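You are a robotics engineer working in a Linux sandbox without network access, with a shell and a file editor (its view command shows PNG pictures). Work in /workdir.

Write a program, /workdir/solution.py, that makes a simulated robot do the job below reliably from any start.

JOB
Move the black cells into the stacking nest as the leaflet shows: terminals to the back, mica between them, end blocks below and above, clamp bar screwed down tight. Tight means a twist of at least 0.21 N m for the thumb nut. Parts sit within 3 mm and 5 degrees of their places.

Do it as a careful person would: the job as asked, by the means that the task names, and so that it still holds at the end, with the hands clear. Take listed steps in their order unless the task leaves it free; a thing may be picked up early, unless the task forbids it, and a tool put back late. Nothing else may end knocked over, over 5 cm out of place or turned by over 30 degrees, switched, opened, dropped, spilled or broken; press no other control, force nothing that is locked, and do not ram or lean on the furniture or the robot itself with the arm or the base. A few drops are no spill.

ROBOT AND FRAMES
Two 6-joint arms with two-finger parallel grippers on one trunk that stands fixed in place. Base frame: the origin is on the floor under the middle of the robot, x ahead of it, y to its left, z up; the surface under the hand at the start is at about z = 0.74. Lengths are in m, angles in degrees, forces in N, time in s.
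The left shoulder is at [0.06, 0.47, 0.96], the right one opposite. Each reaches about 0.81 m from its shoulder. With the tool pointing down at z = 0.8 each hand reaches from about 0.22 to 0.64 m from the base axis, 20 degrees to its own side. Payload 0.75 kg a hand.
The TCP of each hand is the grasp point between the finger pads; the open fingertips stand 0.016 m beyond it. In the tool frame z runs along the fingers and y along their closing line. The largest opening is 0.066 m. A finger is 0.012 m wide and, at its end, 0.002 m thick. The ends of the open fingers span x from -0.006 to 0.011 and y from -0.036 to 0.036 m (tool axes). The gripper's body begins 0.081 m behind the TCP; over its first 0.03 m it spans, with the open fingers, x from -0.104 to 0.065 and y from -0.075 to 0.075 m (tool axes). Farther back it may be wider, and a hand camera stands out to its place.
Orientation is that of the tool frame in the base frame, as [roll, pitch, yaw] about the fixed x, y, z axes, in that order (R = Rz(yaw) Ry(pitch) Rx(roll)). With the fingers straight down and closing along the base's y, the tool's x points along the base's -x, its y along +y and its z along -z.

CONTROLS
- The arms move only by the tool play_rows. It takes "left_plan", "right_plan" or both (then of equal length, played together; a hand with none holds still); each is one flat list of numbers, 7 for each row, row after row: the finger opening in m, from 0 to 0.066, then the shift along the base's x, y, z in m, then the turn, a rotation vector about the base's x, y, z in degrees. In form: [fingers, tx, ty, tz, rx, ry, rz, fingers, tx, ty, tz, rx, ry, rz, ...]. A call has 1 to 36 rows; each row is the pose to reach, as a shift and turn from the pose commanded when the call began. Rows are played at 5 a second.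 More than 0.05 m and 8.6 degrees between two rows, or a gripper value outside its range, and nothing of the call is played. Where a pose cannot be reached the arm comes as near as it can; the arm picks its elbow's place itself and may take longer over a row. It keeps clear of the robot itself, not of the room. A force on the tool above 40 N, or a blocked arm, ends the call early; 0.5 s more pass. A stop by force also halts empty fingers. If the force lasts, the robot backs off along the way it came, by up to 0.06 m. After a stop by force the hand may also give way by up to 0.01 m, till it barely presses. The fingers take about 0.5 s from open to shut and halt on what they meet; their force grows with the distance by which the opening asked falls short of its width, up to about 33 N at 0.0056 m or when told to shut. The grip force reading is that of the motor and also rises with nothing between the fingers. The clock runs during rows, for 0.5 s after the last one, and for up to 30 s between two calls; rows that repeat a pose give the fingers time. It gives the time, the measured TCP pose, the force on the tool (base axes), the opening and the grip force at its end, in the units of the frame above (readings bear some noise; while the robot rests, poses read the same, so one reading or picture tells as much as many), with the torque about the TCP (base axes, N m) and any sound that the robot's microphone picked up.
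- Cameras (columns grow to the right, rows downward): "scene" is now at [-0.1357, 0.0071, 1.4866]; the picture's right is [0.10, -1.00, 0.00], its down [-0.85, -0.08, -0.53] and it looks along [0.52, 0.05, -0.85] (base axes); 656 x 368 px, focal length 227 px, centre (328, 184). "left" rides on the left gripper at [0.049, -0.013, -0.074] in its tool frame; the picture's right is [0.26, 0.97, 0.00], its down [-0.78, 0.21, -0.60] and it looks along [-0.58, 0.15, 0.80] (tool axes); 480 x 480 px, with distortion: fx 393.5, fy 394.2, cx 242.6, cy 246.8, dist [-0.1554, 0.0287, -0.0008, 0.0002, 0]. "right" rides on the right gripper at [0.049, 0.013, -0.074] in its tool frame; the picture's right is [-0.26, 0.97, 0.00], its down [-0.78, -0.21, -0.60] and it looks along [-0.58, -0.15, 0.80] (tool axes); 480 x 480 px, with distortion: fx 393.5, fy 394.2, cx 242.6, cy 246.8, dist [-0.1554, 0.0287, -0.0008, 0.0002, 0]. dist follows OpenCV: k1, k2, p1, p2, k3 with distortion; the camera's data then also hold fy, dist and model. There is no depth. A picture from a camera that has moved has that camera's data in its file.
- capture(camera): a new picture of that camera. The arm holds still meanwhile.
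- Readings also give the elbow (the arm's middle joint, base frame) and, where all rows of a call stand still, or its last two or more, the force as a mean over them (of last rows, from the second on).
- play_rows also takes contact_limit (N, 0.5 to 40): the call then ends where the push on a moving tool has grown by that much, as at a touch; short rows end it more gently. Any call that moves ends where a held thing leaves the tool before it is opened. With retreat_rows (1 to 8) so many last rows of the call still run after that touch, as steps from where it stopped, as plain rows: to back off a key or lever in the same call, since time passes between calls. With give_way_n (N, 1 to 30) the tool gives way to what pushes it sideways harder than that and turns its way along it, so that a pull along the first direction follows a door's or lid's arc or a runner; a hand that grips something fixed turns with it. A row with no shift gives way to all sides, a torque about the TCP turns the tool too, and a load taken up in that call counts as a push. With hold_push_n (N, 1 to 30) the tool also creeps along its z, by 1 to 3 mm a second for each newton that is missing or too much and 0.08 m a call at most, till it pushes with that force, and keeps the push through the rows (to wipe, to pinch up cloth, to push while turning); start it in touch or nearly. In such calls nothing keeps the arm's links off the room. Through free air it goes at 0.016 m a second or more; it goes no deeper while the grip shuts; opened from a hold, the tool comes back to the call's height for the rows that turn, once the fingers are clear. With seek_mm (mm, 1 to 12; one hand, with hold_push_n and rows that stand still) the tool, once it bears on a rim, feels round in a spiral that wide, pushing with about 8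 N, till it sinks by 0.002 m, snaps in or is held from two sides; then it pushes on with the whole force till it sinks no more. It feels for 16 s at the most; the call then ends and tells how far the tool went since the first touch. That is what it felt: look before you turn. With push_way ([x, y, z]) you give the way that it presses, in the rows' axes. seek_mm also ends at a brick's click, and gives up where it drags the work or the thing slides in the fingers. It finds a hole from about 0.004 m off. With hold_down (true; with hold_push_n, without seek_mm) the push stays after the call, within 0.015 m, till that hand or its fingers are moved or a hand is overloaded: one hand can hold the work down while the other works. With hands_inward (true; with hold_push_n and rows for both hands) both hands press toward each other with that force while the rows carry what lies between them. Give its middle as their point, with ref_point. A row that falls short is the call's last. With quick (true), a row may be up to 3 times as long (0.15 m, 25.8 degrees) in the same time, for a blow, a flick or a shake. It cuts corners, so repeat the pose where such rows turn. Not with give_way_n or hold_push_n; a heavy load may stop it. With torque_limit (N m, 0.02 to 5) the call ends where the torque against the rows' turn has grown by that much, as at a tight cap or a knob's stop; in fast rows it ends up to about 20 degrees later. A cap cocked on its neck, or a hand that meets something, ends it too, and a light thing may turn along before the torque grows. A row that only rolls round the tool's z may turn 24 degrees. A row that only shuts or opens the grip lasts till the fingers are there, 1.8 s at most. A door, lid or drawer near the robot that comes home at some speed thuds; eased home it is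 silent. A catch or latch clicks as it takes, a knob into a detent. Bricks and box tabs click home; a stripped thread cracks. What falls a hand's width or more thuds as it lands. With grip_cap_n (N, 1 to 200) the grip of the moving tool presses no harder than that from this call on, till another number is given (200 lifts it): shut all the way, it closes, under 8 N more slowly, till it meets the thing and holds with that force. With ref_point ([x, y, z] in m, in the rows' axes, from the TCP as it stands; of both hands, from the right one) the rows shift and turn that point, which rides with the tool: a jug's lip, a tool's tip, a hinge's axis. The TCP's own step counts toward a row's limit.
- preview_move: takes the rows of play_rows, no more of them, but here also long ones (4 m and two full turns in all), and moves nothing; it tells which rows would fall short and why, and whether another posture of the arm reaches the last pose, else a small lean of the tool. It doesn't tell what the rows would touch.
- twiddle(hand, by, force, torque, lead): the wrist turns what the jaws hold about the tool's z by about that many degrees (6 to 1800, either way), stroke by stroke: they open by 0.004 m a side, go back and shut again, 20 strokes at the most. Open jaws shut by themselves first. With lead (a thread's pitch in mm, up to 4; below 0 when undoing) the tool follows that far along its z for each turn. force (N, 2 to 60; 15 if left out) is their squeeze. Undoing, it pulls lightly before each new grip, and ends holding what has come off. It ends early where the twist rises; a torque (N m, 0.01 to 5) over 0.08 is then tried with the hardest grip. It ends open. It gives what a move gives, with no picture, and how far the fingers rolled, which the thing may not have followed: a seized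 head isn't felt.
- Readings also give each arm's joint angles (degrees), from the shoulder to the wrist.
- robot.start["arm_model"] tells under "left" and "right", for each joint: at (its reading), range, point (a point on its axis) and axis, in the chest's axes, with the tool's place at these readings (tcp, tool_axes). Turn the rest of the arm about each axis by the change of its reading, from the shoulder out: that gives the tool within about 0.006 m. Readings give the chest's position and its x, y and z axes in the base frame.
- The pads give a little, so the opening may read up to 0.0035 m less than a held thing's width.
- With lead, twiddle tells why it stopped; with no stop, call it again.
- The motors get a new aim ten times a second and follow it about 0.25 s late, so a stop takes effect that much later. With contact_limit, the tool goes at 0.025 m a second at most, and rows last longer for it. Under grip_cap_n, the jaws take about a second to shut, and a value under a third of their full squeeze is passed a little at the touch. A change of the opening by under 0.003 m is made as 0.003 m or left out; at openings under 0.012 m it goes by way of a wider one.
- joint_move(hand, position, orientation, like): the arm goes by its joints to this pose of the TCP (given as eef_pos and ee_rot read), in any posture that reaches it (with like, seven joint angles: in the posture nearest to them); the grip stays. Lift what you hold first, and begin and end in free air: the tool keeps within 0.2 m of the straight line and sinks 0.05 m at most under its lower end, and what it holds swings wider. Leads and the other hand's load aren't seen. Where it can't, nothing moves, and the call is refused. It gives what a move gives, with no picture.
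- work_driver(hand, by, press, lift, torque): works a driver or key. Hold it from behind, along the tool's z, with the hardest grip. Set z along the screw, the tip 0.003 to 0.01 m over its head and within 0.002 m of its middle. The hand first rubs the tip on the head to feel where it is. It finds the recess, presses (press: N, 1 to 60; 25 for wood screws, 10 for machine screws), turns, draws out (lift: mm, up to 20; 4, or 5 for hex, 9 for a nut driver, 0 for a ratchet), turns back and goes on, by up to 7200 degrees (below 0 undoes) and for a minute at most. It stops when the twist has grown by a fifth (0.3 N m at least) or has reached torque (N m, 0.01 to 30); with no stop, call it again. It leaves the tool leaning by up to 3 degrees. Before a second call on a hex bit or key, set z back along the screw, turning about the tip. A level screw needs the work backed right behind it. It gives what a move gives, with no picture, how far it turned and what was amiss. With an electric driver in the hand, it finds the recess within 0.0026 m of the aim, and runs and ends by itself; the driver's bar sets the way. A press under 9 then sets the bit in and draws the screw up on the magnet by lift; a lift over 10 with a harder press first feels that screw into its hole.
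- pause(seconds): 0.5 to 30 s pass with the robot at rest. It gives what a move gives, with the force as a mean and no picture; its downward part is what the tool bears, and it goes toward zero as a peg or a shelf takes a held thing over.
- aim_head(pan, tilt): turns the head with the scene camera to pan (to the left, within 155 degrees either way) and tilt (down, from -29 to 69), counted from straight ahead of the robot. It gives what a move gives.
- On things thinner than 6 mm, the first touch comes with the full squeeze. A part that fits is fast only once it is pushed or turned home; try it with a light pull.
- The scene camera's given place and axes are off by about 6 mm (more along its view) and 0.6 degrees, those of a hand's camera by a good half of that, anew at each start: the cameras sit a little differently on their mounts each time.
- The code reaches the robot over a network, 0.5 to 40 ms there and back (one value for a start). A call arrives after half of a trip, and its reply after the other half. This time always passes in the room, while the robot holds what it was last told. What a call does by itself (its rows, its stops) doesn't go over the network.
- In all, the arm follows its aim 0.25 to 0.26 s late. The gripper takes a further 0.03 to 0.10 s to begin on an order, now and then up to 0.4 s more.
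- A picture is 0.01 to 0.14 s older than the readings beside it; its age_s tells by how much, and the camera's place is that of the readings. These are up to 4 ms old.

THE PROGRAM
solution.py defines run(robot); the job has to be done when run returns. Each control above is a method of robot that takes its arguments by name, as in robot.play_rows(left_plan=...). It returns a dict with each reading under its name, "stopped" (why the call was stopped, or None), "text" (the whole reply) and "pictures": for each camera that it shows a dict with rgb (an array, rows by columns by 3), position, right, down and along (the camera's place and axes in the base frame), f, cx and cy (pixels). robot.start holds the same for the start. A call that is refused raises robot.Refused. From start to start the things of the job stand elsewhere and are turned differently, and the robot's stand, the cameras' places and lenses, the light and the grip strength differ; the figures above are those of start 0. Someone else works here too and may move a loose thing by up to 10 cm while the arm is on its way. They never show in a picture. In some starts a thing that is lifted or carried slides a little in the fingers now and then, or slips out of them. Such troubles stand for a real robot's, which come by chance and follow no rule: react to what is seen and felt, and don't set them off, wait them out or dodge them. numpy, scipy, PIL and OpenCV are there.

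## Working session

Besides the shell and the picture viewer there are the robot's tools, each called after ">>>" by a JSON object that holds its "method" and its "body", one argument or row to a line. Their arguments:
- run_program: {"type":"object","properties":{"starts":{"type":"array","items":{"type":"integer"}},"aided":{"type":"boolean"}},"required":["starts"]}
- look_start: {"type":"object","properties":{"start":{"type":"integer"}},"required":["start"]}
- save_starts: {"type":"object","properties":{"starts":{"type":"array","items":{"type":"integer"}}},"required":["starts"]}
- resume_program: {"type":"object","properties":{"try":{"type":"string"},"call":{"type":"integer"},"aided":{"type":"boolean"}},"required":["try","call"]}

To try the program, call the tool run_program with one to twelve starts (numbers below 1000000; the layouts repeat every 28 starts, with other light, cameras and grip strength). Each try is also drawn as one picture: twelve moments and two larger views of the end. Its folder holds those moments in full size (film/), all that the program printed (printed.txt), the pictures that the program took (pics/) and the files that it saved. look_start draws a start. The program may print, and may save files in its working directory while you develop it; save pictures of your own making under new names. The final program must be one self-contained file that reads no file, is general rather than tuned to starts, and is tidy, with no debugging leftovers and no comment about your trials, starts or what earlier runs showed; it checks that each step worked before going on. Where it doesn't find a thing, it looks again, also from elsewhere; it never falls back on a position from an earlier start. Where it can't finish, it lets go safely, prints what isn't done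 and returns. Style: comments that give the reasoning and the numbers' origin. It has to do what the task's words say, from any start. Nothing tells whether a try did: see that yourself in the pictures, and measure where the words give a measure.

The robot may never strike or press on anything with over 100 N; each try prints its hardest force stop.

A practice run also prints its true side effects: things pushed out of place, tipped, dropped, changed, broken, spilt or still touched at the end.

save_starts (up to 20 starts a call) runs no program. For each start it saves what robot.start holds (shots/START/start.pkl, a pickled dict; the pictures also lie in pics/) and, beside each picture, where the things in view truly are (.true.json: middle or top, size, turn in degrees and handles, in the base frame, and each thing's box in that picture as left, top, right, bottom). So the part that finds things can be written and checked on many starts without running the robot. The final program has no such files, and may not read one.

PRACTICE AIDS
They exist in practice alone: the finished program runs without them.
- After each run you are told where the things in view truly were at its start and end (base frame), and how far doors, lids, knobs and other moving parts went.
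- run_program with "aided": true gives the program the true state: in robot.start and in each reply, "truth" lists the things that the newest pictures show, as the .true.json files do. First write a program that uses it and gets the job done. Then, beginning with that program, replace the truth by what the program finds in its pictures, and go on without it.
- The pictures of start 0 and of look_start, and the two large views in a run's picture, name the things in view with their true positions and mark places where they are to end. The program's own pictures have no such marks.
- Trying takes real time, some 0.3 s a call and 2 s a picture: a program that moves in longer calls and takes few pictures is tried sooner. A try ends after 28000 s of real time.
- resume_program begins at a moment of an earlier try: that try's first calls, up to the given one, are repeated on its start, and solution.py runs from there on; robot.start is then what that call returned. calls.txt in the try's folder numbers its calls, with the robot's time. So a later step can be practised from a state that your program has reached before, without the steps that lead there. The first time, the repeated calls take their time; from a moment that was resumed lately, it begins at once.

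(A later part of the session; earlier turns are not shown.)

```bash
cd /workdir && grep -v -E " head |scene|missing|look|lower|candidate" runs/039_start113/log.txt | awk '/Trouble/{c++} c<=1' | cut -c1-200 | head -120
```

```text
        fit 88 100 [-101.9, 378.4, 23.4, 0.1, 0.2, 0.0]
        fit 89 92 [-101.1, 205.9, 23.3, -0.0, 0.4, 0.6]
        fit 71 84 [80.0, 207.6, 23.5, -0.3, 0.2, -1.2]
        fit 86 99 [-12.1, 379.5, 23.3, -0.3, 0.7, -0.3]
        fit 86 103 [-10.7, 206.9, 22.8, 0.1, -0.2, -179.4]
        fit 50 60 [77.8, 378.4, 24.7, 2.2, 0.2, 174.9]
        fit 53 53 [28.6, -216.0, 11.8, 0.2, -0.1, 2.9]
        fit 56 57 [-53.8, -215.5, 11.6, 0.3, 0.4, -0.6]
        fit 60 60 [-148.8, -388.3, 11.7, 0.4, 0.3, 3.6]
        fit 57 57 [-66.0, -385.2, 11.7, -0.3, -0.4, 172.8]
        fit 48 49 [62.8, -387.1, 11.7, -0.5, -0.0, 173.3]
        fit 35 61 [-156.6, -215.1, 16.1, -0.1, 0.0, 175.5]
        fit 32 47 [103.0, -215.7, 16.2, 0.2, -0.1, -0.0]
        fit 58 76 [-110.3, -0.4, 6.2, -0.0, 0.0, 0.5]
        fit 23 23 [-180.4, 156.2, 9.1, 0.0, 0.0, -0.0]
        fit 29 29 [-168.3, -37.9, 9.2, 0.0, 0.0, 0.0]
        fit 88 99 [-102.4, 377.9, 23.4, 0.0, 0.2, 0.0]
        fit 90 92 [-101.8, 205.7, 23.4, -0.1, 0.5, 0.8]
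        fit 68 84 [79.8, 207.2, 23.3, 0.1, 0.2, 0.2]
        fit 85 99 [-12.0, 379.3, 23.0, -0.3, 0.8, -0.0]
        fit 87 104 [-11.8, 206.6, 23.0, 0.1, -0.2, -179.4]
        fit 49 60 [77.2, 378.1, 24.6, 2.1, 0.3, 174.9]
        fit 53 53 [28.3, -216.1, 11.8, 0.2, -0.2, 2.9]
        fit 56 57 [-54.2, -215.5, 11.6, 0.3, 0.4, -0.6]
        fit 60 60 [-149.0, -388.4, 11.7, 0.3, 0.3, 3.6]
        fit 57 57 [-66.3, -385.3, 11.7, -0.3, -0.4, 172.8]
        fit 48 49 [62.4, -387.1, 11.7, -0.5, -0.0, 173.3]
        fit 34 61 [-157.2, -214.8, 16.2, -0.0, 0.1, 175.5]
        fit 32 47 [102.5, -215.8, 16.2, 0.2, -0.1, -0.0]
        fit 62 76 [-110.7, -1.2, 6.2, 0.0, 0.0, 0.6]
        fit 22 23 [-180.6, 156.0, 9.1, 0.0, 0.0, -0.0]
        fit 29 29 [-168.5, -38.0, 9.2, 0.0, 0.0, 0.0]
CHECKPOINT 0 call 20 t=45.9,55.5 cpu=13
    take block right lean30.0 tilt0.0 yaw0.0 x-0.0 al-48.0 d-4.0 off [ 0.6  4.1 33.3  0.1  0.1  0.3]
    take block right lean30.0 tilt0.0 yaw0.0 x0.0 al-48.0 d-4.0 off [ 0.6  0.3 20.1  0.4  0.2  0.1]
    at grip [ 0.4 -0.1 -0.  -0.2  0.3 -0.1] touch False F[-3.1, -1.3, 1.4] T[0.02, 0.12, 0.09] 
    opening 0.0515 31.1
    held lean29.7 tilt-0.0 yaw0.2 x0.1 al-48.1 d-3.8 at [-152.5, -213.4, 50.8, 0.5, -0.1, 175.4] 0.0515
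    to seat inf [0. 0. 0. 0. 0.] fall 0
    lay block [-140.0, -195.0, 16.0, -0.0, 0.0, 0.0] [11.5]
    held lean29.7 tilt-0.0 yaw0.2 x0.1 al-48.1 d-3.7 at [-142.0, -193.1, 46.7, -0.1, 0.1, 0.2] 0.0515
    laid [-140.2, -193.2, 17.6, 0.4, 0.1, 0.4] F[-0.3, 0.2, 3.8] T[0.13, -0.04, 0.11] 
    rests [-140.5, -193.7, 16.7, 0.8, -0.2, 0.3] 0.96
    take block right lean30.0 tilt0.0 yaw0.0 x0.0 al-48.0 d-4.0 off [ 0.1  1.  31.8  0.7  0.2  0.4]
    take block right lean30.0 tilt0.0 yaw-0.0 x0.0 al-48.0 d-4.0 off [ 0.8  0.8 19.3  0.1  0.1  0.3]
    at grip [-0.  -1.1 -0.4 -0.3  0.1 -0.2] touch False F[-2.3, -2.3, 2.0] T[-0.11, 0.07, -0.01] 
    opening 0.0515 31.2
    held lean29.7 tilt0.1 yaw0.1 x0.1 al-49.8 d-4.6 at [-139.8, -193.3, 50.2, 0.4, -0.2, 0.1] 0.0515
    to seat inf [0. 0. 0. 0. 0.] fall 0
    lay block [-140.0, -195.0, 16.0, 0.0, 0.0, 0.0] [11.4]
    held lean29.7 tilt0.1 yaw0.1 x0.1 al-49.8 d-4.6 at [-139.9, -196.0, 45.4, -0.4, 0.1, -0.1] 0.0515
    laid [-138.8, -194.1, 17.0, 0.4, -0.1, 0.2] F[0.8, 0.7, 2.3] T[0.07, 0.13, -0.03] 
    rests [-139.3, -194.7, 16.5, 0.8, -0.1, 0.3] 0.93
    take block right lean30.0 tilt0.0 yaw0.0 x-0.0 al-48.0 d-4.0 off [ 1.1  0.2 30.8  0.5  0.   0. ]
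    take block right lean30.0 tilt0.0 yaw0.0 x-0.0 al-48.0 d-4.0 off [ 1.2  1.2 20.6  0.   0.1  0. ]
    at grip [ 1.9  1.3  1.6  0.4 -0.4  0.1] touch False F[-1.8, -1.6, 1.3] T[-0.06, 0.07, -0.04] 
    opening 0.0515 30.6
    held lean29.1 tilt-0.3 yaw-0.8 x0.0 al-47.6 d-3.0 at [-137.8, -194.1, 49.6, 0.5, -0.3, 1.3] 0.0515
    to seat inf [0. 0. 0. 0. 0.] fall 0
    lay block [-140.0, -195.0, 16.0, -0.0, 0.0, -0.0] [11.4]
    held lean29.1 tilt-0.3 yaw-0.8 x0.1 al-47.6 d-3.0 at [-141.1, -195.4, 44.7, -0.2, 0.1, -0.3] 0.0515
    laid [-139.9, -195.2, 17.0, 0.1, 0.3, 0.1] F[-2.8, -2.9, 2.1] T[-0.07, 0.06, -0.05] 
    rests [-139.9, -195.9, 16.3, 0.9, 0.0, 0.3] 0.96
    take block right lean30.0 tilt0.0 yaw0.0 x0.0 al-48.0 d-4.0 off [ 0.6  0.3 30.8  0.5  0.1  0.3]
    take block right lean30.0 tilt0.0 yaw0.0 x-0.0 al-48.0 d-4.0 off [ 1.3  0.  20.9  0.1  0.1  0.1]
    at grip [-0.2 -1.  -0.3 -0.1  0.1  0.1] touch False F[-4.1, -3.3, 1.1] T[-0.1, 0.09, -0.05] 
    opening 0.0515 31.2
    held lean29.4 tilt0.2 yaw0.2 x0.0 al-49.7 d-4.8 at [-138.0, -194.0, 51.9, 0.7, -0.6, 0.6] 0.0515
    to seat inf [0. 0. 0. 0. 0.] fall 0
    lay block [-140.0, -195.0, 16.0, 0.0, 0.0, 0.0] [11.4]
    held lean29.4 tilt0.2 yaw0.2 x0.1 al-49.7 d-4.7 at [-140.6, -195.2, 45.6, -0.1, 0.2, -0.1] 0.0515
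    laid [-139.0, -194.4, 17.1, 0.0, -0.2, -0.1] F[-3.3, -2.6, 1.9] T[-0.06, 0.06, -0.05] 
    rests [-139.8, -194.8, 16.4, 0.8, -0.1, 0.0] 0.95
Trouble: the block didn't get to its seat
CHECKPOINT 0 call 106 t=223.7,235.6 cpu=87
    take block right lean30.0 tilt0.0 yaw0.0 x-0.0 al-48.0 d-4.0 off [ 3.4  0.6 32.7  1.8  0.9  0.1]
    take block right lean30.0 tilt0.0 yaw0.0 x0.0 al-48.0 d-4.0 off [ 0.2  0.9 19.3  0.1  0.2  0.1]
    at grip [-1.6 -1.4 -0.8 -0.1  0.3  0. ] touch False F[-0.4, -0.9, 0.6] T[-0.11, 0.08, -0.04] 
    opening 0.0515 31.1
    held lean29.6 tilt0.4 yaw1.1 x0.0 al-50.1 d-5.5 at [-141.3, -193.9, 50.4, 0.5, -0.4, -1.3] 0.0515
    to seat inf [0. 0. 0. 0. 0.] fall 0
    lay block [-140.0, -195.0, 16.0, -0.0, 0.0, 0.0] [11.5]
    held lean29.6 tilt0.4 yaw1.0 x0.0 al-50.1 d-5.5 at [-139.9, -196.2, 45.8, -0.5, 0.1, 0.0] 0.0515
    laid [-138.0, -193.6, 16.6, 0.4, -0.2, -0.1] F[-1.9, -1.8, 1.7] T[-0.04, 0.1, 0.0] 
    rests [-138.0, -194.2, 16.3, 0.9, -0.1, 0.2] 0.94
    take block right lean30.0 tilt0.0 yaw0.0 x-0.0 al-48.0 d-4.0 off [ 1.1  0.7 30.4  0.6  0.1  0.1]
    take block right lean30.0 tilt0.0 yaw0.0 x0.0 al-48.0 d-4.0 off [ 0.8  0.3 20.8  0.1  0.2  0.3]
    at grip [-0.6  0.5  0.2 -0.1  0.1  0.2] touch False F[-2.3, -3.0, 1.5] T[-0.14, 0.05, -0.05] 
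    opening 0.0513 31.2
    held lean29.5 tilt0.1 yaw0.4 x0.0 al-47.2 d-4.4 at [-138.7, -193.0, 50.0, 0.8, 0.1, 0.1] 0.0513
    to seat inf [0. 0. 0. 0. 0.] fall 0
    lay block [-140.0, -195.0, 16.0, -0.0, 0.0, -0.0] [11.4]
    held lean29.5 tilt0.1 yaw0.5 x0.1 al-47.3 d-4.4 at [-140.8, -195.5, 46.5, -0.1, 0.0, -0.0] 0.0513
    laid [-138.8, -193.6, 16.4, 0.3, -0.2, 0.2] F[-2.6, -1.2, 1.4] T[0.0, 0.11, -0.05] 
    rests [-138.8, -193.8, 16.2, 0.7, -0.1, 0.2] 0.95
    take block right lean30.0 tilt0.0 yaw0.0 x-0.0 al-48.0 d-4.0 off [ 0.3  1.1 31.2  0.4  0.4  0.1]
    take block right lean30.0 tilt0.0 yaw0.0 x0.0 al-48.0 d-4.0 off [ 0.4  0.5 19.2  0.1  0.   0.3]
    at grip [ 0.1 -0.4 -0.3  0.1 -0.1  0.1] touch False F[-2.2, -1.7, 1.7] T[-0.1, 0.05, -0.03] 
    opening 0.0515 31.2
    held lean29.3 tilt0.0 yaw-0.1 x0.1 al-48.8 d-4.9 at [-138.7, -193.8, 49.8, 0.3, -0.2, 0.3] 0.0515
    to seat inf [0. 0. 0. 0. 0.] fall 0
    lay block [-140.0, -195.0, 16.0, 0.0, 0.0, 0.0] [11.5]
    held lean29.3 tilt0.0 yaw-0.0 x0.1 al-48.8 d-4.9 at [-139.7, -195.0, 46.5, -0.2, 0.0, -0.1] 0.0515
    laid [-138.6, -193.7, 17.1, 0.3, -0.2, -0.1] F[-3.5, -1.7, 1.7] T[0.01, 0.05, -0.03] 
    rests [-138.9, -194.0, 16.5, 0.7, -0.0, -0.1] 0.94
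    take block right lean30.0 tilt0.0 yaw0.0 x0.0 al-48.0 d-4.0 off [ 1.   0.  31.2  0.3  0.3  0. ]
    take block right lean30.0 tilt0.0 yaw0.0 x0.0 al-48.0 d-4.0 off [ 0.1  0.2 20.8  0.1  0.4  0.2]
    at grip [ 0.9  0.8  0.6  0.1 -0.1 -0. ] touch False F[-3.5, -3.8, 1.7] T[-0.12, 0.07, -0.02] 
    opening 0.0515 30.6
    held lean29.3 tilt0.0 yaw-0.3 x0.0 al-47.6 d-3.8 at [-138.1, -195.5, 49.6, 0.1, -0.1, 0.0] 0.0515
    to seat inf [0. 0. 0. 0. 0.] fall 0
    lay block [-140.0, -195.0, 16.0, 0.0, 0.0, -0.0] [11.5]
    held lean29.4 tilt0.0 yaw-0.3 x0.0 al-47.6 d-3.8 at [-139.9, -194.6, 47.0, -0.0, -0.1, -0.1] 0.0515
    laid [-141.0, -195.8, 16.2, 0.0, 0.1, 0.1] F[-0.7, -0.3, 3.6] T[0.12, 0.02, 0.02] 
    rests [-141.2, -196.0, 16.3, 0.8, -0.1, 0.1] 0.9
```

```bash
cd /workdir && grep -v -E " head |scene|missing|look|lower|candidate| fit |at grip|opening|laid" runs/039_start113/log.txt | awk '/Trouble/{c++} c>=4' | cut -c1-200 | head -50; grep -E "to seat|release" runs/039_start113/log.txt | grep -v inf | cut -c1-200
```

```text
Trouble: the block didn't get to its seat
CHECKPOINT 0 call 374 t=726.4,738.5 cpu=272
    take block right lean30.0 tilt0.0 yaw0.0 x-0.0 al-48.0 d-4.0 off [ 2.5  0.9 32.1  1.6  0.8  0.4]
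    take block right lean30.0 tilt0.0 yaw0.0 x-0.0 al-48.0 d-4.0 off [ 0.5  0.2 20.2  0.3  0.   0. ]
    held lean29.2 tilt0.3 yaw0.7 x0.0 al-49.5 d-5.2 at [-142.5, -196.1, 48.2, -0.2, 0.3, -1.1] 0.0515
    to seat inf [0. 0. 0. 0. 0.] fall 0
    lay block [-140.0, -195.0, 16.0, -0.0, 0.0, -0.0] [11.4]
    held lean29.3 tilt0.3 yaw0.7 x0.0 al-49.6 d-5.2 at [-141.5, -195.1, 45.2, -0.2, 0.1, 0.2] 0.0515
    rests [-140.3, -196.7, 16.0, 0.7, 0.2, 0.2] 0.92
    take block right lean30.0 tilt0.0 yaw0.0 x0.0 al-48.0 d-4.0 off [ 1.5  1.5 29.8  0.9  0.5  0.4]
    take block right lean30.0 tilt0.0 yaw0.0 x-0.0 al-48.0 d-4.0 off [ 0.2  0.2 19.1  0.3  0.1  0.4]
    held lean29.6 tilt0.2 yaw0.4 x0.1 al-49.5 d-3.9 at [-140.6, -196.8, 49.7, 0.2, 0.0, -0.2] 0.0515
    to seat inf [0. 0. 0. 0. 0.] fall 0
    lay block [-140.0, -195.0, 16.0, -0.0, 0.0, -0.0] [11.4]
    held lean29.6 tilt0.2 yaw0.4 x0.1 al-49.5 d-3.9 at [-140.3, -195.2, 46.1, -0.2, -0.1, -0.2] 0.0515
    rests [-140.2, -195.2, 16.1, 0.7, -0.0, 0.1] 0.94
    take block right lean30.0 tilt0.0 yaw0.0 x0.0 al-48.0 d-4.0 off [ 0.7  0.  31.8  1.1  0.3  0.2]
    take block right lean30.0 tilt0.0 yaw0.0 x0.0 al-48.0 d-4.0 off [ 0.   0.4 20.2  0.   0.   0. ]
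    held lean29.7 tilt0.2 yaw0.8 x0.0 al-50.2 d-5.0 at [-141.3, -195.4, 49.4, 0.3, -0.0, -0.9] 0.0515
    to seat inf [0. 0. 0. 0. 0.] fall 0
    lay block [-140.0, -195.0, 16.0, 0.0, 0.0, 0.0] [11.4]
    held lean29.6 tilt0.2 yaw0.8 x0.1 al-50.3 d-5.0 at [-140.6, -194.7, 46.1, 0.0, 0.1, -0.2] 0.0515
    rests [-139.9, -195.5, 16.1, 0.8, 0.1, 0.2] 0.96
    take block right lean30.0 tilt0.0 yaw0.0 x-0.0 al-48.0 d-4.0 off [ 0.5  0.4 31.6  0.6  0.1  0.1]
    take block right lean30.0 tilt0.0 yaw0.0 x-0.0 al-48.0 d-4.0 off [ 0.8  0.5 19.2  0.1  0.1  0.1]
    held lean29.5 tilt0.3 yaw-0.5 x0.0 al-47.8 d-3.6 at [-139.4, -195.3, 50.1, 0.3, -0.3, 0.3] 0.0515
    to seat 8.2 [ -4.  16. -10.   8. 180.] fall 16
    held lean33.3 tilt0.3 yaw-0.4 x0.8 al-47.1 d-2.9 at [-7.1, -4.7, 168.9, -9.2, 0.8, 178.8] 0.0515
    to seat 8.8 [ -4.  12. -10.   0. 180.] fall 13
    held lean35.0 tilt0.6 yaw-0.4 x0.8 al-46.4 d-2.9 at [-1.1, 1.7, 181.9, -10.5, 3.4, 179.2] 0.0515
    held lean35.5 tilt0.3 yaw-0.3 x0.1 al-47.5 d-3.5 at [0.7, 2.3, 132.6, -7.5, 7.1, 179.2] 0.0515
    entered 11 15 [ 0.8  1.6  2.9  0.1 -0.9  0. ]
    release [3.3, 1.6, 41.4, 0.8, 11.3, -178.9] F[2.3, 1.4, 1.9] T[-0.15, 0.16, 0.57]  room [6.1] [ 41.4  80.1  21.7  27.1  51.1 -61.9]
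    rests [0.1, 0.4, 27.0, -0.1, -0.1, -179.9] 0.81
CHECKPOINT 1 call 451 t=726.4,888.4 cpu=333
    take cell left lean-18.0 tilt0.0 yaw180.0 x-0.0 al-6.0 d-4.0 off [ 1.   2.4 31.4  1.5  5.6  0.3]
    take cell left lean-18.0 tilt0.0 yaw180.0 x0.0 al-6.0 d-4.0 off [ 0.1  0.5 19.5  0.3  0.6  0.2]
    held lean-18.4 tilt0.5 yaw180.0 x-0.0 al-6.4 d-4.4 at [-95.4, 379.6, 55.4, -0.2, -3.7, -0.0] 0.0522
    to seat 10.9 [ -4. -16.  -6.  -8.   0.] fall 53
    held lean-18.5 tilt0.5 yaw180.0 x0.0 al-6.4 d-4.4 at [-2.9, -4.2, 185.6, -15.0, -3.2, 0.8] 0.0522
    held lean-18.5 tilt0.5 yaw180.0 x-0.0 al-6.4 d-4.4 at [1.9, -2.9, 189.0, -16.2, -4.3, 1.0] 0.0522
    held lean-18.5 tilt0.4 yaw-179.9 x-0.0 al-6.4 d-4.3 at [0.8, -2.4, 183.4, -15.8, -3.5, 1.3] 0.0522
    held lean-18.6 tilt0.4 yaw-179.9 x0.0 al-6.4 d-4.3 at [0.5, 0.5, 127.7, -12.6, -4.6, 0.8] 0.0522
    entered 12 12 [ 0.5  1.6  0.3  0.   0.2 -0.3]
    release [-0.2, 0.1, 94.2, -7.9, -6.3, 0.7] F[-5.1, 4.6, -0.8] T[0.02, 0.1, -0.09]  room [3.9] [ -39.3   72.9   22.6  -19.1   65.3 -121.1]
    rests [1.0, 0.0, 40.0, -0.0, -3.1, -0.0] 0.97
CHECKPOINT 2 call 479 t=977.6,923.0 cpu=380
    take mica right lean12.0 tilt0.0 yaw180.0 x0.0 al-24.0 d-4.0 off [ 0.9  1.1 30.3  1.   0.6  0.4]
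    take mica right lean12.0 tilt0.0 yaw180.0 x0.0 al-24.0 d-4.0 off [ 2.6  1.5 18.5  0.3  0.6  0.5]
    take mica right lean12.0 tilt0.0 yaw180.0 x-0.0 al-24.0 d-4.0 off [ 1.1  0.8 19.8  0.1  0.1  0.3]
    to seat 8.5 [ -4.  16. -10.   8. 180.] fall 16
    to seat 8.2 [ -4.  16. -10.   8. 180.] fall 16
    to seat 8.8 [ -4.  12. -10.   0. 180.] fall 13
    release [3.3, 1.6, 41.4, 0.8, 11.3, -178.9] F[2.3, 1.4, 1.9] T[-0.15, 0.16, 0.57]  room [6.1] [ 41.4  80.1  21.7  27.1  51.1 -61.9]
    to seat 10.9 [ -4. -16.  -6.  -8.   0.] fall 53
    release [-0.2, 0.1, 94.2, -7.9, -6.3, 0.7] F[-5.1, 4.6, -0.8] T[0.02, 0.1, -0.09]  room [3.9] [ -39.3   72.9   22.6  -19.1   65.3 -121.1]
    to seat 6.6 [-14.   4. -14.   0.   0.] fall 41
    release [-0.7, -1.0, 92.2, 0.0, -14.0, -0.0] F[-1.8, -1.4, 1.2] T[-0.09, 0.12, 0.05]  room [8.3] [ 43.1  69.8  26.6   0.8  66.7 -44.8]
    to seat 7.5 [-3.  -8.  -4.5  0.   0. ] fall 49
    release [0.0, -0.1, 106.1, -1.7, -4.7, -0.0] F[-7.5, 6.7, 0.1] T[-0.05, 0.04, -0.06]  room [6.4] [ -37.8   70.    27.   -23.2   64.  -117.6]
    to seat 4.4 [-14.   4. -14.   0. 180.] fall 25
    release [-0.7, -1.0, 91.5, 0.1, 14.1, -180.0] F[-0.1, -0.4, 1.7] T[-0.13, 0.05, -0.02]  room [7.7] [ 43.1  70.3  25.7   1.2  67.3 -44.9]
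    to seat 4.6 [-4. -8. -6.  0.  0.] fall 33
    release [-0.2, -0.3, 105.4, -1.4, -5.4, 0.3] F[-6.8, 4.1, -1.9] T[-0.04, -0.02, 0.0]  room [7.5] [ -38.    69.2   28.5  -23.    63.  -117.6]
    to seat 2.4 [-14.   4. -14.   0.   0.] fall 11
    release [-0.5, -0.5, 94.9, 0.2, -13.9, 0.1] F[-2.9, -1.9, 2.5] T[-0.09, 0.13, -0.03]  room [7.] [ 41.4  66.3  33.6   7.8  60.  -50.4]
    to seat 2.6 [-3.  -8.  -4.5  0.   0. ] fall 17
    release [-0.4, 0.9, 106.1, -1.6, -4.1, 0.2] F[-8.6, 5.4, -2.4] T[-0.05, 0.0, 0.0]  room [6.4] [ -38.1   69.5   27.9  -22.5   63.3 -117.8]
    to seat 1.6 [ -7.   8.  -7.   0. 180.] fall 10
    release [-0.4, 0.1, 112.2, -2.3, 7.4, 179.9] F[-5.7, -2.6, 0.7] T[0.06, -0.1, -0.03]  room [10.3] [ 38.2  66.3  33.3  23.3  59.1 121.2]
    to seat 3.4 [ -4. -16.  -6.  -4.   0.] fall 16
    release [-0.4, 0.4, 124.6, -10.5, -4.4, 0.7] F[-8.0, 4.5, -3.0] T[-0.01, -0.06, 0.01]  room [6.3] [ -35.6   70.1   26.   -31.5   66.5 -114.5]
    to seat 1.1 [  0.   8.   0.   0. 180.] fall 9
    release [0.1, -0.2, 128.1, -4.7, 0.2, 180.0] F[2.3, 1.9, 1.1] T[-0.02, 0.1, 0.07]  room [8.2] [ 34.9  68.5  30.4  39.1  61.9 114.9]
    to seat 0.9 [ 0. -8.  0.  0.  0.] fall 8
    release [0.5, 0.5, 133.6, -5.4, -0.0, -0.1] F[-8.0, 5.0, -1.4] T[-0.07, 0.03, 0.0]  room [9.3] [ -34.4   70.    29.7  -47.2   60.5 -103.8]
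    to seat 0.6 [0. 0. 0. 0. 0.] fall 5
    release [-1.0, -0.7, 141.5, -0.3, -0.0, 0.1] F[1.3, 1.5, 0.1] T[-0.2, 0.05, 0.09]  room [4.3] [ 32.5  61.5  37.5  32.6  66.3 116.8]
    to seat 0.3 [0. 0. 0. 0. 0.] fall 1
    to seat 0.0 [0. 0. 0. 0. 0.] fall 1
    release [-0.4, -0.8, 151.2, 0.0, 0.5, 0.1] F[-0.2, 0.3, 3.1] T[-0.06, 0.04, 0.03]  room [8.6] [ -32.7   64.4   35.2  -43.6   62.9 -106. ]
    to seat 0.0 [  0.   0.   0.   0. 195.] fall 1
    release [0.2, 96.9, 176.4, -0.2, -0.1, -165.3] F[-6.4, 3.8, -1.7] T[0.03, 0.03, 0.0]  room [15.1] [ -33.1   54.8   38.1  -13.4   75.5 -132.7]
    to seat 0.0 [  0.   0.   0.   0. 300.] fall 1
    release [0.3, -97.0, 173.9, -0.0, 0.3, -60.4] F[2.4, 2.0, 1.9] T[0.0, 0.2, 0.04]  room [12.9] [  39.    51.2   44.8   -2.6   69.5 -165.9]
```

```bash
cd /workdir && grep -E "CHECK|Trouble|to seat|lay |STOP|release|caught" runs/039_start110/log.txt | cut -c1-150 | head -150
```

```text
CHECKPOINT 0 call 20 t=51.1,53.8 cpu=14
    lay nut [-185.0, -90.0, 9.0, -0.0, 0.0, -0.0] [1.2]
CHECKPOINT 0 call 42 t=93.3,59.3 cpu=21
    to seat inf [0. 0. 0. 0. 0.] fall 0
    lay block [-117.0, 25.6, 18.0, -0.0, 0.0, 3.2] [5.4]
    to seat 0.4 [0. 0. 0. 0. 0.] fall 1
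    release [0.6, -0.5, 30.9, -0.1, -0.0, 0.2] F[-5.0, 5.0, 6.1] T[0.01, 0.08, -0.07]  room [7.5] [-34.1  72.   37.9 -29.2  57.8  71.3]
CHECKPOINT 1 call 91 t=193.9,59.3 cpu=52
    to seat 1.1 [0. 0. 0. 0. 0.] fall 1
    release [1.0, -0.0, 41.5, 0.1, 0.4, 0.2] F[-3.6, 2.2, 0.0] T[0.0, 0.08, 0.05]  room [8.2] [-34.6  72.8  33.3 -23.9  62.9  67.4]
CHECKPOINT 2 call 118 t=245.8,59.3 cpu=65
    to seat inf [0. 0. 0. 0. 0.] fall 0
    lay mica [38.5, -382.1, 11.0, 0.3, -0.2, 11.9] [inf]
    to seat inf [0. 0. 0. 0. 0.] fall 0
    lay mica [36.4, -383.2, 11.6, 0.3, -0.1, 14.1] [inf]
    to seat inf [0. 0. 0. 0. 0.] fall 0
    lay mica [36.3, -384.2, 11.6, 0.1, -0.5, 14.7] [inf]
    to seat inf [0. 0. 0. 0. 0.] fall 0
    lay mica [40.4, -383.2, 11.5, 0.1, -1.1, 15.6] [inf]
Trouble: the mica didn't get to its seat
CHECKPOINT 2 call 243 t=433.6,441.3 cpu=129
    to seat inf [0. 0. 0. 0. 0.] fall 0
    lay mica [41.1, -383.5, 11.8, 0.3, -0.7, 17.7] [inf]
    to seat inf [0. 0. 0. 0. 0.] fall 0
    lay mica [39.8, -384.2, 11.5, 0.2, -0.8, 18.4] [inf]
    to seat inf [0. 0. 0. 0. 0.] fall 0
    lay mica [38.3, -386.0, 11.5, 0.5, -1.0, 19.7] [inf]
    to seat inf [0. 0. 0. 0. 0.] fall 0
    lay mica [40.3, -384.8, 11.7, 0.2, -1.6, 20.1] [inf]
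Trouble: the mica didn't get to its seat
CHECKPOINT 2 call 365 t=631.5,639.2 cpu=198
    to seat inf [0. 0. 0. 0. 0.] fall 0
    lay mica [39.6, -385.6, 11.6, 0.1, -0.7, 21.3] [inf]
    to seat inf [0. 0. 0. 0. 0.] fall 0
    lay mica [39.9, -386.1, 11.3, 0.4, -0.1, 22.7] [inf]
    to seat inf [0. 0. 0. 0. 0.] fall 0
    lay mica [38.7, -388.9, 12.1, 0.7, -0.1, 21.6] [inf]
    to seat inf [0. 0. 0. 0. 0.] fall 0
    lay mica [-112.8, -49.4, 13.2, 0.0, 0.0, -176.4] [4.8]
Trouble: the mica didn't get to its seat
CHECKPOINT 2 call 483 t=848.8,856.4 cpu=270
    to seat 1.5 [-7. -4. -7.  0.  0.] fall 10
    release [0.5, 1.0, 63.1, -0.3, -7.1, 0.1] F[2.7, -1.1, 10.5] T[0.14, 0.32, 0.0]  room [11.4] [-39.   69.6  33.1  -4.6  66.4  56.7]
CHECKPOINT 3 call 512 t=911.8,865.6 cpu=281
    to seat 1.5 [0. 0. 0. 0. 0.] fall 17
    release [-0.0, 0.7, 74.3, -0.0, 0.1, 0.0] F[-0.9, 0.0, 0.8] T[0.11, 0.09, 0.0]  room [7.] [ -34.6   64.5   40.5   -5.6   69.7 -120.6]
CHECKPOINT 4 call 535 t=964.1,865.6 cpu=300
    to seat inf [0. 0. 0. 0. 0.] fall 0
    lay mica [-54.0, -208.4, 11.9, -0.1, -0.2, -1.3] [inf]
    to seat inf [0. 0. 0. 0. 0.] fall 0
    lay mica [-56.5, -207.1, 12.2, -0.1, 0.1, -1.4] [inf]
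    to seat inf [0. 0. 0. 0. 0.] fall 0
    lay mica [-50.0, -204.2, 12.9, 0.1, -0.4, -3.1] [inf]
    to seat inf [0. 0. 0. 0. 0.] fall 0
    lay mica [-50.7, -202.6, 12.8, 0.6, -0.1, -2.4] [inf]
Trouble: the mica didn't get to its seat
CHECKPOINT 4 call 658 t=1165.9,1173.6 cpu=372
    STOP F[-1.9, -1.9, 0.3] T[0.08, -0.04, 0.03] stopped in row 3 (right hand): the force on the tool passed its limit at 40 N (the readings are from 
Trouble: stopped while reaching for the mica: stopped in row 3 (right hand): the force on the tool passed its limit at 40 N (the readings are from aft
CHECKPOINT 4 call 691 t=1243.2,1250.9 cpu=401
    STOP F[-0.5, 0.2, 2.4] T[0.06, -0.09, 0.0] stopped in row 3 (right hand): the force on the tool passed its limit at 40 N (the readings are from af
Trouble: stopped while reaching for the mica: stopped in row 3 (right hand): the force on the tool passed its limit at 40 N (the readings are from aft
CHECKPOINT 4 call 719 t=1315.5,1323.0 cpu=429
    STOP F[-3.4, -1.6, 5.6] T[0.03, -0.29, -0.09] stopped in row 2 (right hand): the force on the tool passed its limit at 40 N (the readings are from
Trouble: stopped while reaching for the mica: stopped in row 2 (right hand): the force on the tool passed its limit at 40 N (the readings are from aft
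CHECKPOINT 4 call 745 t=1383.1,1390.7 cpu=455
    to seat inf [0. 0. 0. 0. 0.] fall 0
    lay mica [-112.9, -49.9, 13.6, 0.0, 0.0, -176.6] [4.4]
    to seat 1.0 [  0.  -8.   0.   0. 180.] fall 9
    release [1.5, -0.5, 76.3, 0.2, 0.0, 180.0] F[-8.9, 6.1, 2.8] T[-0.04, 0.01, 0.06]  room [9.4] [ -35.3   68.    32.7   -3.5   76.5 -122.8]
CHECKPOINT 5 call 801 t=1502.0,1464.7 cpu=490
    to seat 0.8 [ 0. -4.  0.  0.  0.] fall 9
    release [0.3, 0.8, 82.9, 0.1, 0.4, -0.1] F[-3.9, 2.3, 0.4] T[-0.03, 0.04, 0.07]  room [9.1] [ -33.8   65.5   37.1   -9.4   72.8 -119.5]
CHECKPOINT 6 call 828 t=1548.5,1464.7 cpu=501
    to seat inf [0. 0. 0. 0. 0.] fall 0
    lay mica [-113.1, -49.3, 13.0, 0.0, 0.0, -176.7] [3.3]
    to seat 0.2 [  0.   0.   0.   0. 180.] fall 4
    release [0.9, -0.5, 91.1, 0.3, -0.0, -179.8] F[-9.6, 5.8, 11.1] T[-0.03, -0.21, 0.14]  room [13.6] [ -34.1   63.5   39.1   -8.8   71.2 -119.5]
CHECKPOINT 7 call 876 t=1645.8,1609.7 cpu=528
    to seat 0.0 [0. 0. 0. 0. 0.] fall 1
    release [1.6, -1.2, 97.0, -0.6, 0.1, -0.2] F[-10.1, 7.8, 6.5] T[-0.14, -0.22, 0.05]  room [11.3] [ -32.3   62.3   42.   -16.1   68.1 -116. ]
CHECKPOINT 8 call 903 t=1692.0,1609.7 cpu=542
    to seat inf [0. 0. 0. 0. 0.] fall 0
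    lay mica [-140.0, -210.0, 11.5, -0.0, 0.0, 0.0] [2.5]
    to seat 0.2 [0. 0. 0. 0. 0.] fall 4
    release [1.5, -0.6, 109.4, -0.6, -0.1, -0.1] F[-4.0, 3.0, 9.9] T[-0.02, 0.22, -0.19]  room [11.2] [ -30.    59.2   48.8  -29.5   61.  -106.3]
CHECKPOINT 9 call 954 t=1785.5,1740.8 cpu=562
    to seat 0.0 [0. 0. 0. 0. 0.] fall 1
    release [1.1, -1.3, 113.3, -0.2, 0.2, -0.2] F[-8.8, 6.2, 4.3] T[-0.09, 0.02, 0.08]  room [13.2] [ -32.5   60.3   43.1  -17.9   66.7 -116.5]
CHECKPOINT 10 call 981 t=1838.2,1740.8 cpu=574
    to seat inf [0. 0. 0. 0. 0.] fall 0
    lay mica [-140.0, -210.0, 11.5, -0.0, 0.0, 0.0] [2.]
    to seat 0.2 [0. 0. 0. 0. 0.] fall 5
    release [1.0, -0.9, 126.4, -0.6, 0.1, 0.2] F[-5.4, 4.9, 10.6] T[-0.12, 0.32, -0.22]  room [13.] [ -29.7   57.    49.6  -28.9   62.  -107.1]
CHECKPOINT 11 call 1030 t=1929.7,1884.3 cpu=596
    to seat 0.0 [0. 0. 0. 0. 0.] fall 2
    release [0.9, -0.4, 130.2, 0.0, -0.4, -0.2] F[1.6, -1.2, -0.2] T[0.14, 0.05, -0.14]  room [10.8] [-33.   58.6  42.6 -16.8  67.9  63.6]
CHECKPOINT 12 call 1055 t=1970.8,1884.3 cpu=605
    to seat 5.7 [  0.  12.   0.   0. 180.] fall 25
    lay block [-140.0, -210.0, 16.0, 0.0, 0.0, 180.0] [1.5]
    to seat 0.1 [  0.   0.   0.   0. 180.] fall 2
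    release [1.4, -2.2, 146.6, 0.3, 0.2, -180.0] F[-9.3, 7.8, 8.9] T[-0.12, 0.32, -0.16]  room [13.8] [ -28.5   55.1   48.8  -25.9   66.4 -106.6]
CHECKPOINT 13 call 1112 t=2072.9,2026.3 cpu=629
    to seat 0.0 [0. 0. 0. 0. 0.] fall 1
    to seat 0.0 [0. 0. 0. 0. 0.] fall 1
    caught
    caught
    caught
    to seat 0.0 [0. 0. 0. 0. 0.] fall 1
    caught
    lay bar [-97.0, 207.0, 22.0, -0.0, 0.0, -0.0] [2.8]
    to seat 0.0 [  0.   0.   0.   0. 180.] fall 1
    release [-0.7, 0.3, 153.7, 0.2, 0.2, 179.8] F[1.3, 0.4, 5.6] T[0.13, 0.14, -0.05]  room [13.7] [ -30.1   55.5   44.8  -21.8   69.8 -112.6]
CHECKPOINT 14 call 1204 t=2187.4,2026.3 cpu=648
Trouble: a nut isn't where it was
CHECKPOINT 14 call 1214 t=2212.5,2026.3 cpu=652
    to seat 0.0 [0. 0. 0. 0. 0.] fall 1
    release [-0.4, 96.7, 177.9, -0.3, -0.1, -0.0] F[7.4, -5.3, -0.5] T[0.02, 0.14, -0.02]  room [15.1] [-30.4  54.6  37.6  -0.3  88.9  60.4]
CHECKPOINT 15 call 1239 t=2247.8,2026.3 cpu=661
    STOP F[4.1, -1.1, 1.5] T[0.03, 0.11, -0.02] stopped in row 8 (left hand): the held thing left the tool; the commanded pose is now the measured one
    STOP F[4.1, -2.0, 1.1] T[0.01, 0.07, -0.03] stopped in row 8 (left hand): the held thing left the tool; the commanded pose is now the measured one
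    STOP F[0.2, 0.4, -1.9] T[-0.02, 0.01, -0.12] stopped in row 4 (left hand): the torque grew by the amount asked; the commanded pose is now the meas
    STOP F[5.0, -2.7, 0.7] T[0.02, 0.12, 0.01] stopped in row 8 (left hand): the held thing left the tool; the commanded pose is now the measured one
CHECKPOINT 15 call 1410 t=2624.4,2026.3 cpu=669
    to seat 0.0 [  0.   0.   0.   0. 195.] fall 1
    release [-0.3, -97.8, 176.6, 0.2, -0.2, -165.3] F[0.5, 0.2, 1.4] T[0.09, 0.02, -0.01]  room [15.5] [ -38.7   60.7   33.6  -21.1   61.2 -136.4]
CHECKPOINT 16 call 1433 t=2654.4,2026.3 cpu=676
    STOP F[2.3, 2.4, -5.7] T[0.07, -0.39, -0.33] stopped in row 10 (right hand): the torque grew by the amount asked; the commanded pose is now the me
CHECKPOINT 16 call 1596 t=2660.6,3139.8 cpu=684
```

```bash
cd /workdir && grep -v -E " head |scene|missing|lower|candidate| fit |laid" runs/039_start110/log.txt | awk '/CHECKPOINT 2 call 118/{c++} c>=1' | cut -c1-170 | head -24; echo ...; grep -v -E " head |scene|missing|lower|candidate| fit |laid" runs/039_start110/log.txt | awk '/CHECKPOINT 4 call 535/{c++} c>=1' | cut -c1-170 | head -16; echo ...;  grep -v -E " head |scene|missing|lower|candidate| fit |laid" runs/039_start110/log.txt | awk '/CHECKPOINT 4 call 658/{c++} c>=1' | cut -c1-170 | head -16; grep -E "look" runs/039_start113/log.txt | sed -n 4,12p | cut -c1-150
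```

```text
CHECKPOINT 2 call 118 t=245.8,59.3 cpu=65
  look34 c121 right fix 208/274 d=[ 1.3 -0.6  1.1 -0.2  0.3  0.2] | 119/119 d=[ 0.3  0.1 -0.2  0.2  0.3  0.2]
    take mica right lean-6.0 tilt0.0 yaw180.0 x-0.0 al60.0 d-1.7 off [ 3.7  1.9 29.5  0.2  1.9  0. ]
  look35 c123 right fix 180/238 d=[-0.1 -0.  -0.3  0.1 -0.  -0. ] | 129/129 d=[-0.   0.1 -0.1  0.1  0.1  0. ]
    take mica right lean-6.0 tilt0.0 yaw180.0 x-0.0 al60.0 d-1.7 off [ 0.6  1.1 18.   0.   0.4  0.1]
    at grip [-1.9  0.2  3.8 -0.4  0.4  0.1] touch True F[-1.8, -0.6, 14.6] T[-0.26, 0.73, -0.05] 
    opening 0.0512 32.9
  look36 c134 right fix 171/239 d=[-0.1 -0.1  0.2 -0.1  0.   0.1] | 124/133 d=[-0.8 -3.7  0.   1.5  0.1 -1.7]
    held lean-6.4 tilt-1.3 yaw178.1 x-1.7 al60.2 d2.3 at [36.9, -383.8, 46.1, 0.2, 0.1, 11.9] 0.0512
    to seat inf [0. 0. 0. 0. 0.] fall 0
    lay mica [38.5, -382.1, 11.0, 0.3, -0.2, 11.9] [inf]
  look37 c137 right fix 173/243 d=[ 0.2 -0.1  0.3 -0.1 -0.   0. ] | 127/134 d=[-0.  0. -0. -0.  0.  0.]
    held lean-6.4 tilt-1.3 yaw178.2 x-1.7 al60.2 d2.3 at [38.5, -382.5, 42.1, 0.1, -0.1, 12.1] 0.0512
  look38 c141 right fix 125/176 d=[-0.3 -0.1 -0.4  0.   0.1 -0. ] | 137/137 d=[-1.8 -1.8 -0.   0.3  0.4 -0.3]
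    rests [35.1, -384.7, 11.5, 0.4, 0.3, 11.5] 0.96
  look39 c145 right fix 233/294 d=[ 0.4 -0.2  0.3  0.  -0.  -0.1] | 118/118 d=[-0.1  0.1 -0.   0.1  0.1 -0. ]
    take mica right lean-0.0 tilt0.0 yaw180.0 x-0.0 al60.0 d-1.6 off [ 0.3  1.6 29.4  0.5  0.4  0. ]
  look40 c147 right fix 216/279 d=[-0.1 -0.3  0.1 -0.   0.   0. ] | 124/124 d=[ 0.2 -0.1  0.1  0.1  0.1  0.1]
    take mica right lean-0.0 tilt0.0 yaw180.0 x-0.0 al60.0 d-1.8 off [ 0.6  0.9 21.6  0.4  0.1  0. ]
    at grip [-1.2  0.3  3.9 -0.1  0.3  0.1] touch True F[-5.9, -2.6, 15.1] T[-0.37, 0.67, 0.04] 
    opening 0.0571 0.1
  look41 c158 right fix 206/246 d=[-0.1  0.4 -0.3  0.   0.   0. ] | 123/129 d=[-1.2 -4.7 -0.2  1.1 -0.1 -2.8]
    held lean-0.2 tilt-1.1 yaw177.2 x-1.8 al60.2 d2.5 at [35.6, -384.5, 45.5, 0.3, 0.3, 14.0] 0.0512
    to seat inf [0. 0. 0. 0. 0.] fall 0
...
CHECKPOINT 4 call 535 t=964.1,865.6 cpu=300
  look134 c538 right fix 368/433 d=[-1.  -2.8  0.  -0.3  0.1 -0. ] | 155/155 d=[-0.4  0.7  0.1  0.   0.2 -0. ]
    take mica right lean10.0 tilt0.0 yaw180.0 x-0.0 al-60.0 d-2.4 off [ 1.1  5.3 31.3  0.6  1.3  0.1]
  look135 c542 right fix 323/384 d=[ 0.  -0.3  0.1 -0.   0.  -0. ] | 162/162 d=[-0.  -0.1  0.2  0.1 -0.2 -0. ]
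    take mica right lean10.0 tilt0.0 yaw180.0 x-0.0 al-60.0 d-2.6 off [ 0.2  1.1 19.3  0.3  0.5  0.1]
    at grip [-0.5 -0.   4.1  0.2  0.2  0.3] touch True F[-5.0, -4.0, 13.7] T[-0.04, 0.61, 0.22] 
    opening 0.0508 33.1
  look136 c552 right fix 388/411 d=[-0.2  0.2 -0.  -0.   0.1 -0. ] | 146/152 d=[-1.8 -2.3  0.2  0.6  0.3  0.5]
    held lean10.2 tilt-0.5 yaw-179.4 x-1.7 al-61.8 d1.2 at [-55.4, -209.5, 46.0, -0.1, -0.0, -1.5] 0.0508
    to seat inf [0. 0. 0. 0. 0.] fall 0
    lay mica [-54.0, -208.4, 11.9, -0.1, -0.2, -1.3] [inf]
  look137 c554 right fix 395/415 d=[ 0.  -0.1  0.2 -0.  -0.   0. ] | 153/160 d=[ 0.  -0.   0.  -0.1 -0.   0. ]
    held lean10.2 tilt-0.4 yaw-179.4 x-1.7 al-61.8 d1.2 at [-54.8, -209.1, 42.1, -0.4, 0.0, -1.1] 0.0508
  look138 c558 right fix 283/348 d=[ 0.1 -0.4 -0.2 -0.  -0.   0. ] | 164/164 d=[-0.6 -1.4  0.3  0.1  0.  -0.1]
    rests [-55.9, -209.7, 11.8, 0.1, 0.0, -0.8] 0.97
  look139 c561 right fix 397/460 d=[-0.1  0.3  0.2  0.  -0.  -0. ] | 161/161 d=[ 0.1  0.1  0.2 -0.   0.2  0. ]
...
CHECKPOINT 4 call 658 t=1165.9,1173.6 cpu=372
  look164 c660 right fix 194/217 d=[ 1.6  1.7  3.4  0.9 -0.3 -0.1] | 153/155 d=[ 0.9  2.   2.4  1.   0.1 -0.2]
    take mica right lean15.0 tilt0.0 yaw0.0 x0.0 al54.0 d-4.0 off [ 4.1  6.2 32.7  0.1  0.1  0.1]
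  look165 c663 right fix 179/206 d=[0.1 0.6 0.2 0.2 0.  0. ] | 165/166 d=[ 0.2  0.4  0.3  0.2 -0.1  0. ]
    take mica right lean15.0 tilt0.0 yaw0.0 x0.0 al54.0 d-4.0 off [ 2.   0.5 19.8  0.2  0.1  0.1]
  look166 c666 right fix 185/212 d=[ 0.1  0.4  0.3  0.1 -0.  -0. ] | 166/166 d=[ 0.1  0.1  0.2  0.1 -0.  -0. ]
    take mica right lean15.0 tilt0.0 yaw0.0 x-0.0 al54.0 d-4.0 off [ 2.   0.5 21.4  0.2  0.1  0.1]
  look167 c670 right fix 182/206 d=[ 0.1 -0.1  0.1  0.   0.   0. ] | 165/165 d=[0.  0.1 0.1 0.  0.  0. ]
    take mica right lean15.0 tilt0.0 yaw0.0 x0.0 al54.0 d-4.0 off [ 1.2  0.6 20.6  0.2  0.1  0.2]
    STOP F[-1.9, -1.9, 0.3] T[0.08, -0.04, 0.03] stopped in row 3 (right hand): the force on the tool passed its limit at 40 N (the readings are from after the stop); the
Trouble: stopped while reaching for the mica: stopped in row 3 (right hand): the force on the tool passed its limit at 40 N (the readings are from after the stop); the co
  look169 c682 left fix 113/139 d=[ 1.2 -1.1 -3.4 -0.2 -0.1 -0.1] | 152/175 d=[-0.2  0.3 -1.  -0.6  1.5  0.2]
  look170 c684 left fix 657/772 d=[ 0.  -0.3  2.2  0.1 -0.1  0. ] | 26/26 d=[ 1.4 -1.3 -0.9 -7.8 -1.4  0.3]
  look171 c686 left fix 393/519 d=[-0.1  0.   0.9 -0.1  0.1  0.1] | 24/24 d=[ 1.1 -0.2 -1.3 -0.6 -1.7  0.2]
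  look172 c689 right fix 159/199 d=[-0.8 -0.4 -1.9 -0.1  0.2  0.1] | 79/84 d=[ 0.1 -0.3 -1.5  0.1  2.9  0.2]
  look173 c691 right fix 233/288 d=[ 0.4  0.7 -0.1  0.1 -0.1 -0.1] | 95/99 d=[-0.9 -2.4 -1.1 -0.   1.2  0.1]
  look3 c13 left fix 136/148 d=[ 1.  -1.1 -1.6 -0.2 -0.4 -0.1] | 152/172 d=[ 5.2  1.7 -0.9  0.3  2.4  5.3]
  look4 c15 left fix 525/651 d=[0.1 2.  1.2 0.6 0.1 0.2] | 20/26 d=[ 4.9  1.2 -0.1 -0.2 -0.1  0.1]
  look5 c18 right fix 439/515 d=[ 1.4  0.4 -0.7 -0.2  0.1 -0. ] | 29/29 d=[ 4.8 -0.5  0.1 -0.1 -0.1 -0. ]
  look6 c20 right fix 120/130 d=[ 0.3  0.3  0.3  0.  -0.3 -0. ] | 97/97 d=[ 1.4 -0.2 -0.7  0.2  0.7 -0.4]
  look7 c22 right fix 327/363 d=[ 0.1 -2.1  1.7  0.1  0.1 -0.4] | 105/106 d=[-0.4  1.5  0.5 -1.   0.1 -0.2]
  look8 c25 right fix 287/319 d=[ 0.1 -0.5 -0.  -0.   0.  -0.1] | 122/123 d=[-0.2 -0.1  0.1  0.2 -0.1 -0.1]
  look9 c29 right fix 250/267 d=[-0.1  0.4  0.2  0.   0.   0. ] | 126/129 d=[-0.8  0.1  0.1  0.1 -0.4  0.2]
  look10 c32 right fix 43/48 d=[-0.4  1.4  1.8  0.1  0.1 -0.1] | 124/126 d=[ 0.1  0.   0.2 -0.  -0.1 -0. ]
  look11 c36 right fix 86/101 d=[ 0.1 -0.2 -0.9 -0.3  0.1 -0.1] | 128/128 d=[-0.3 -0.5  0.7  0.8 -0.2 -0.1]
```

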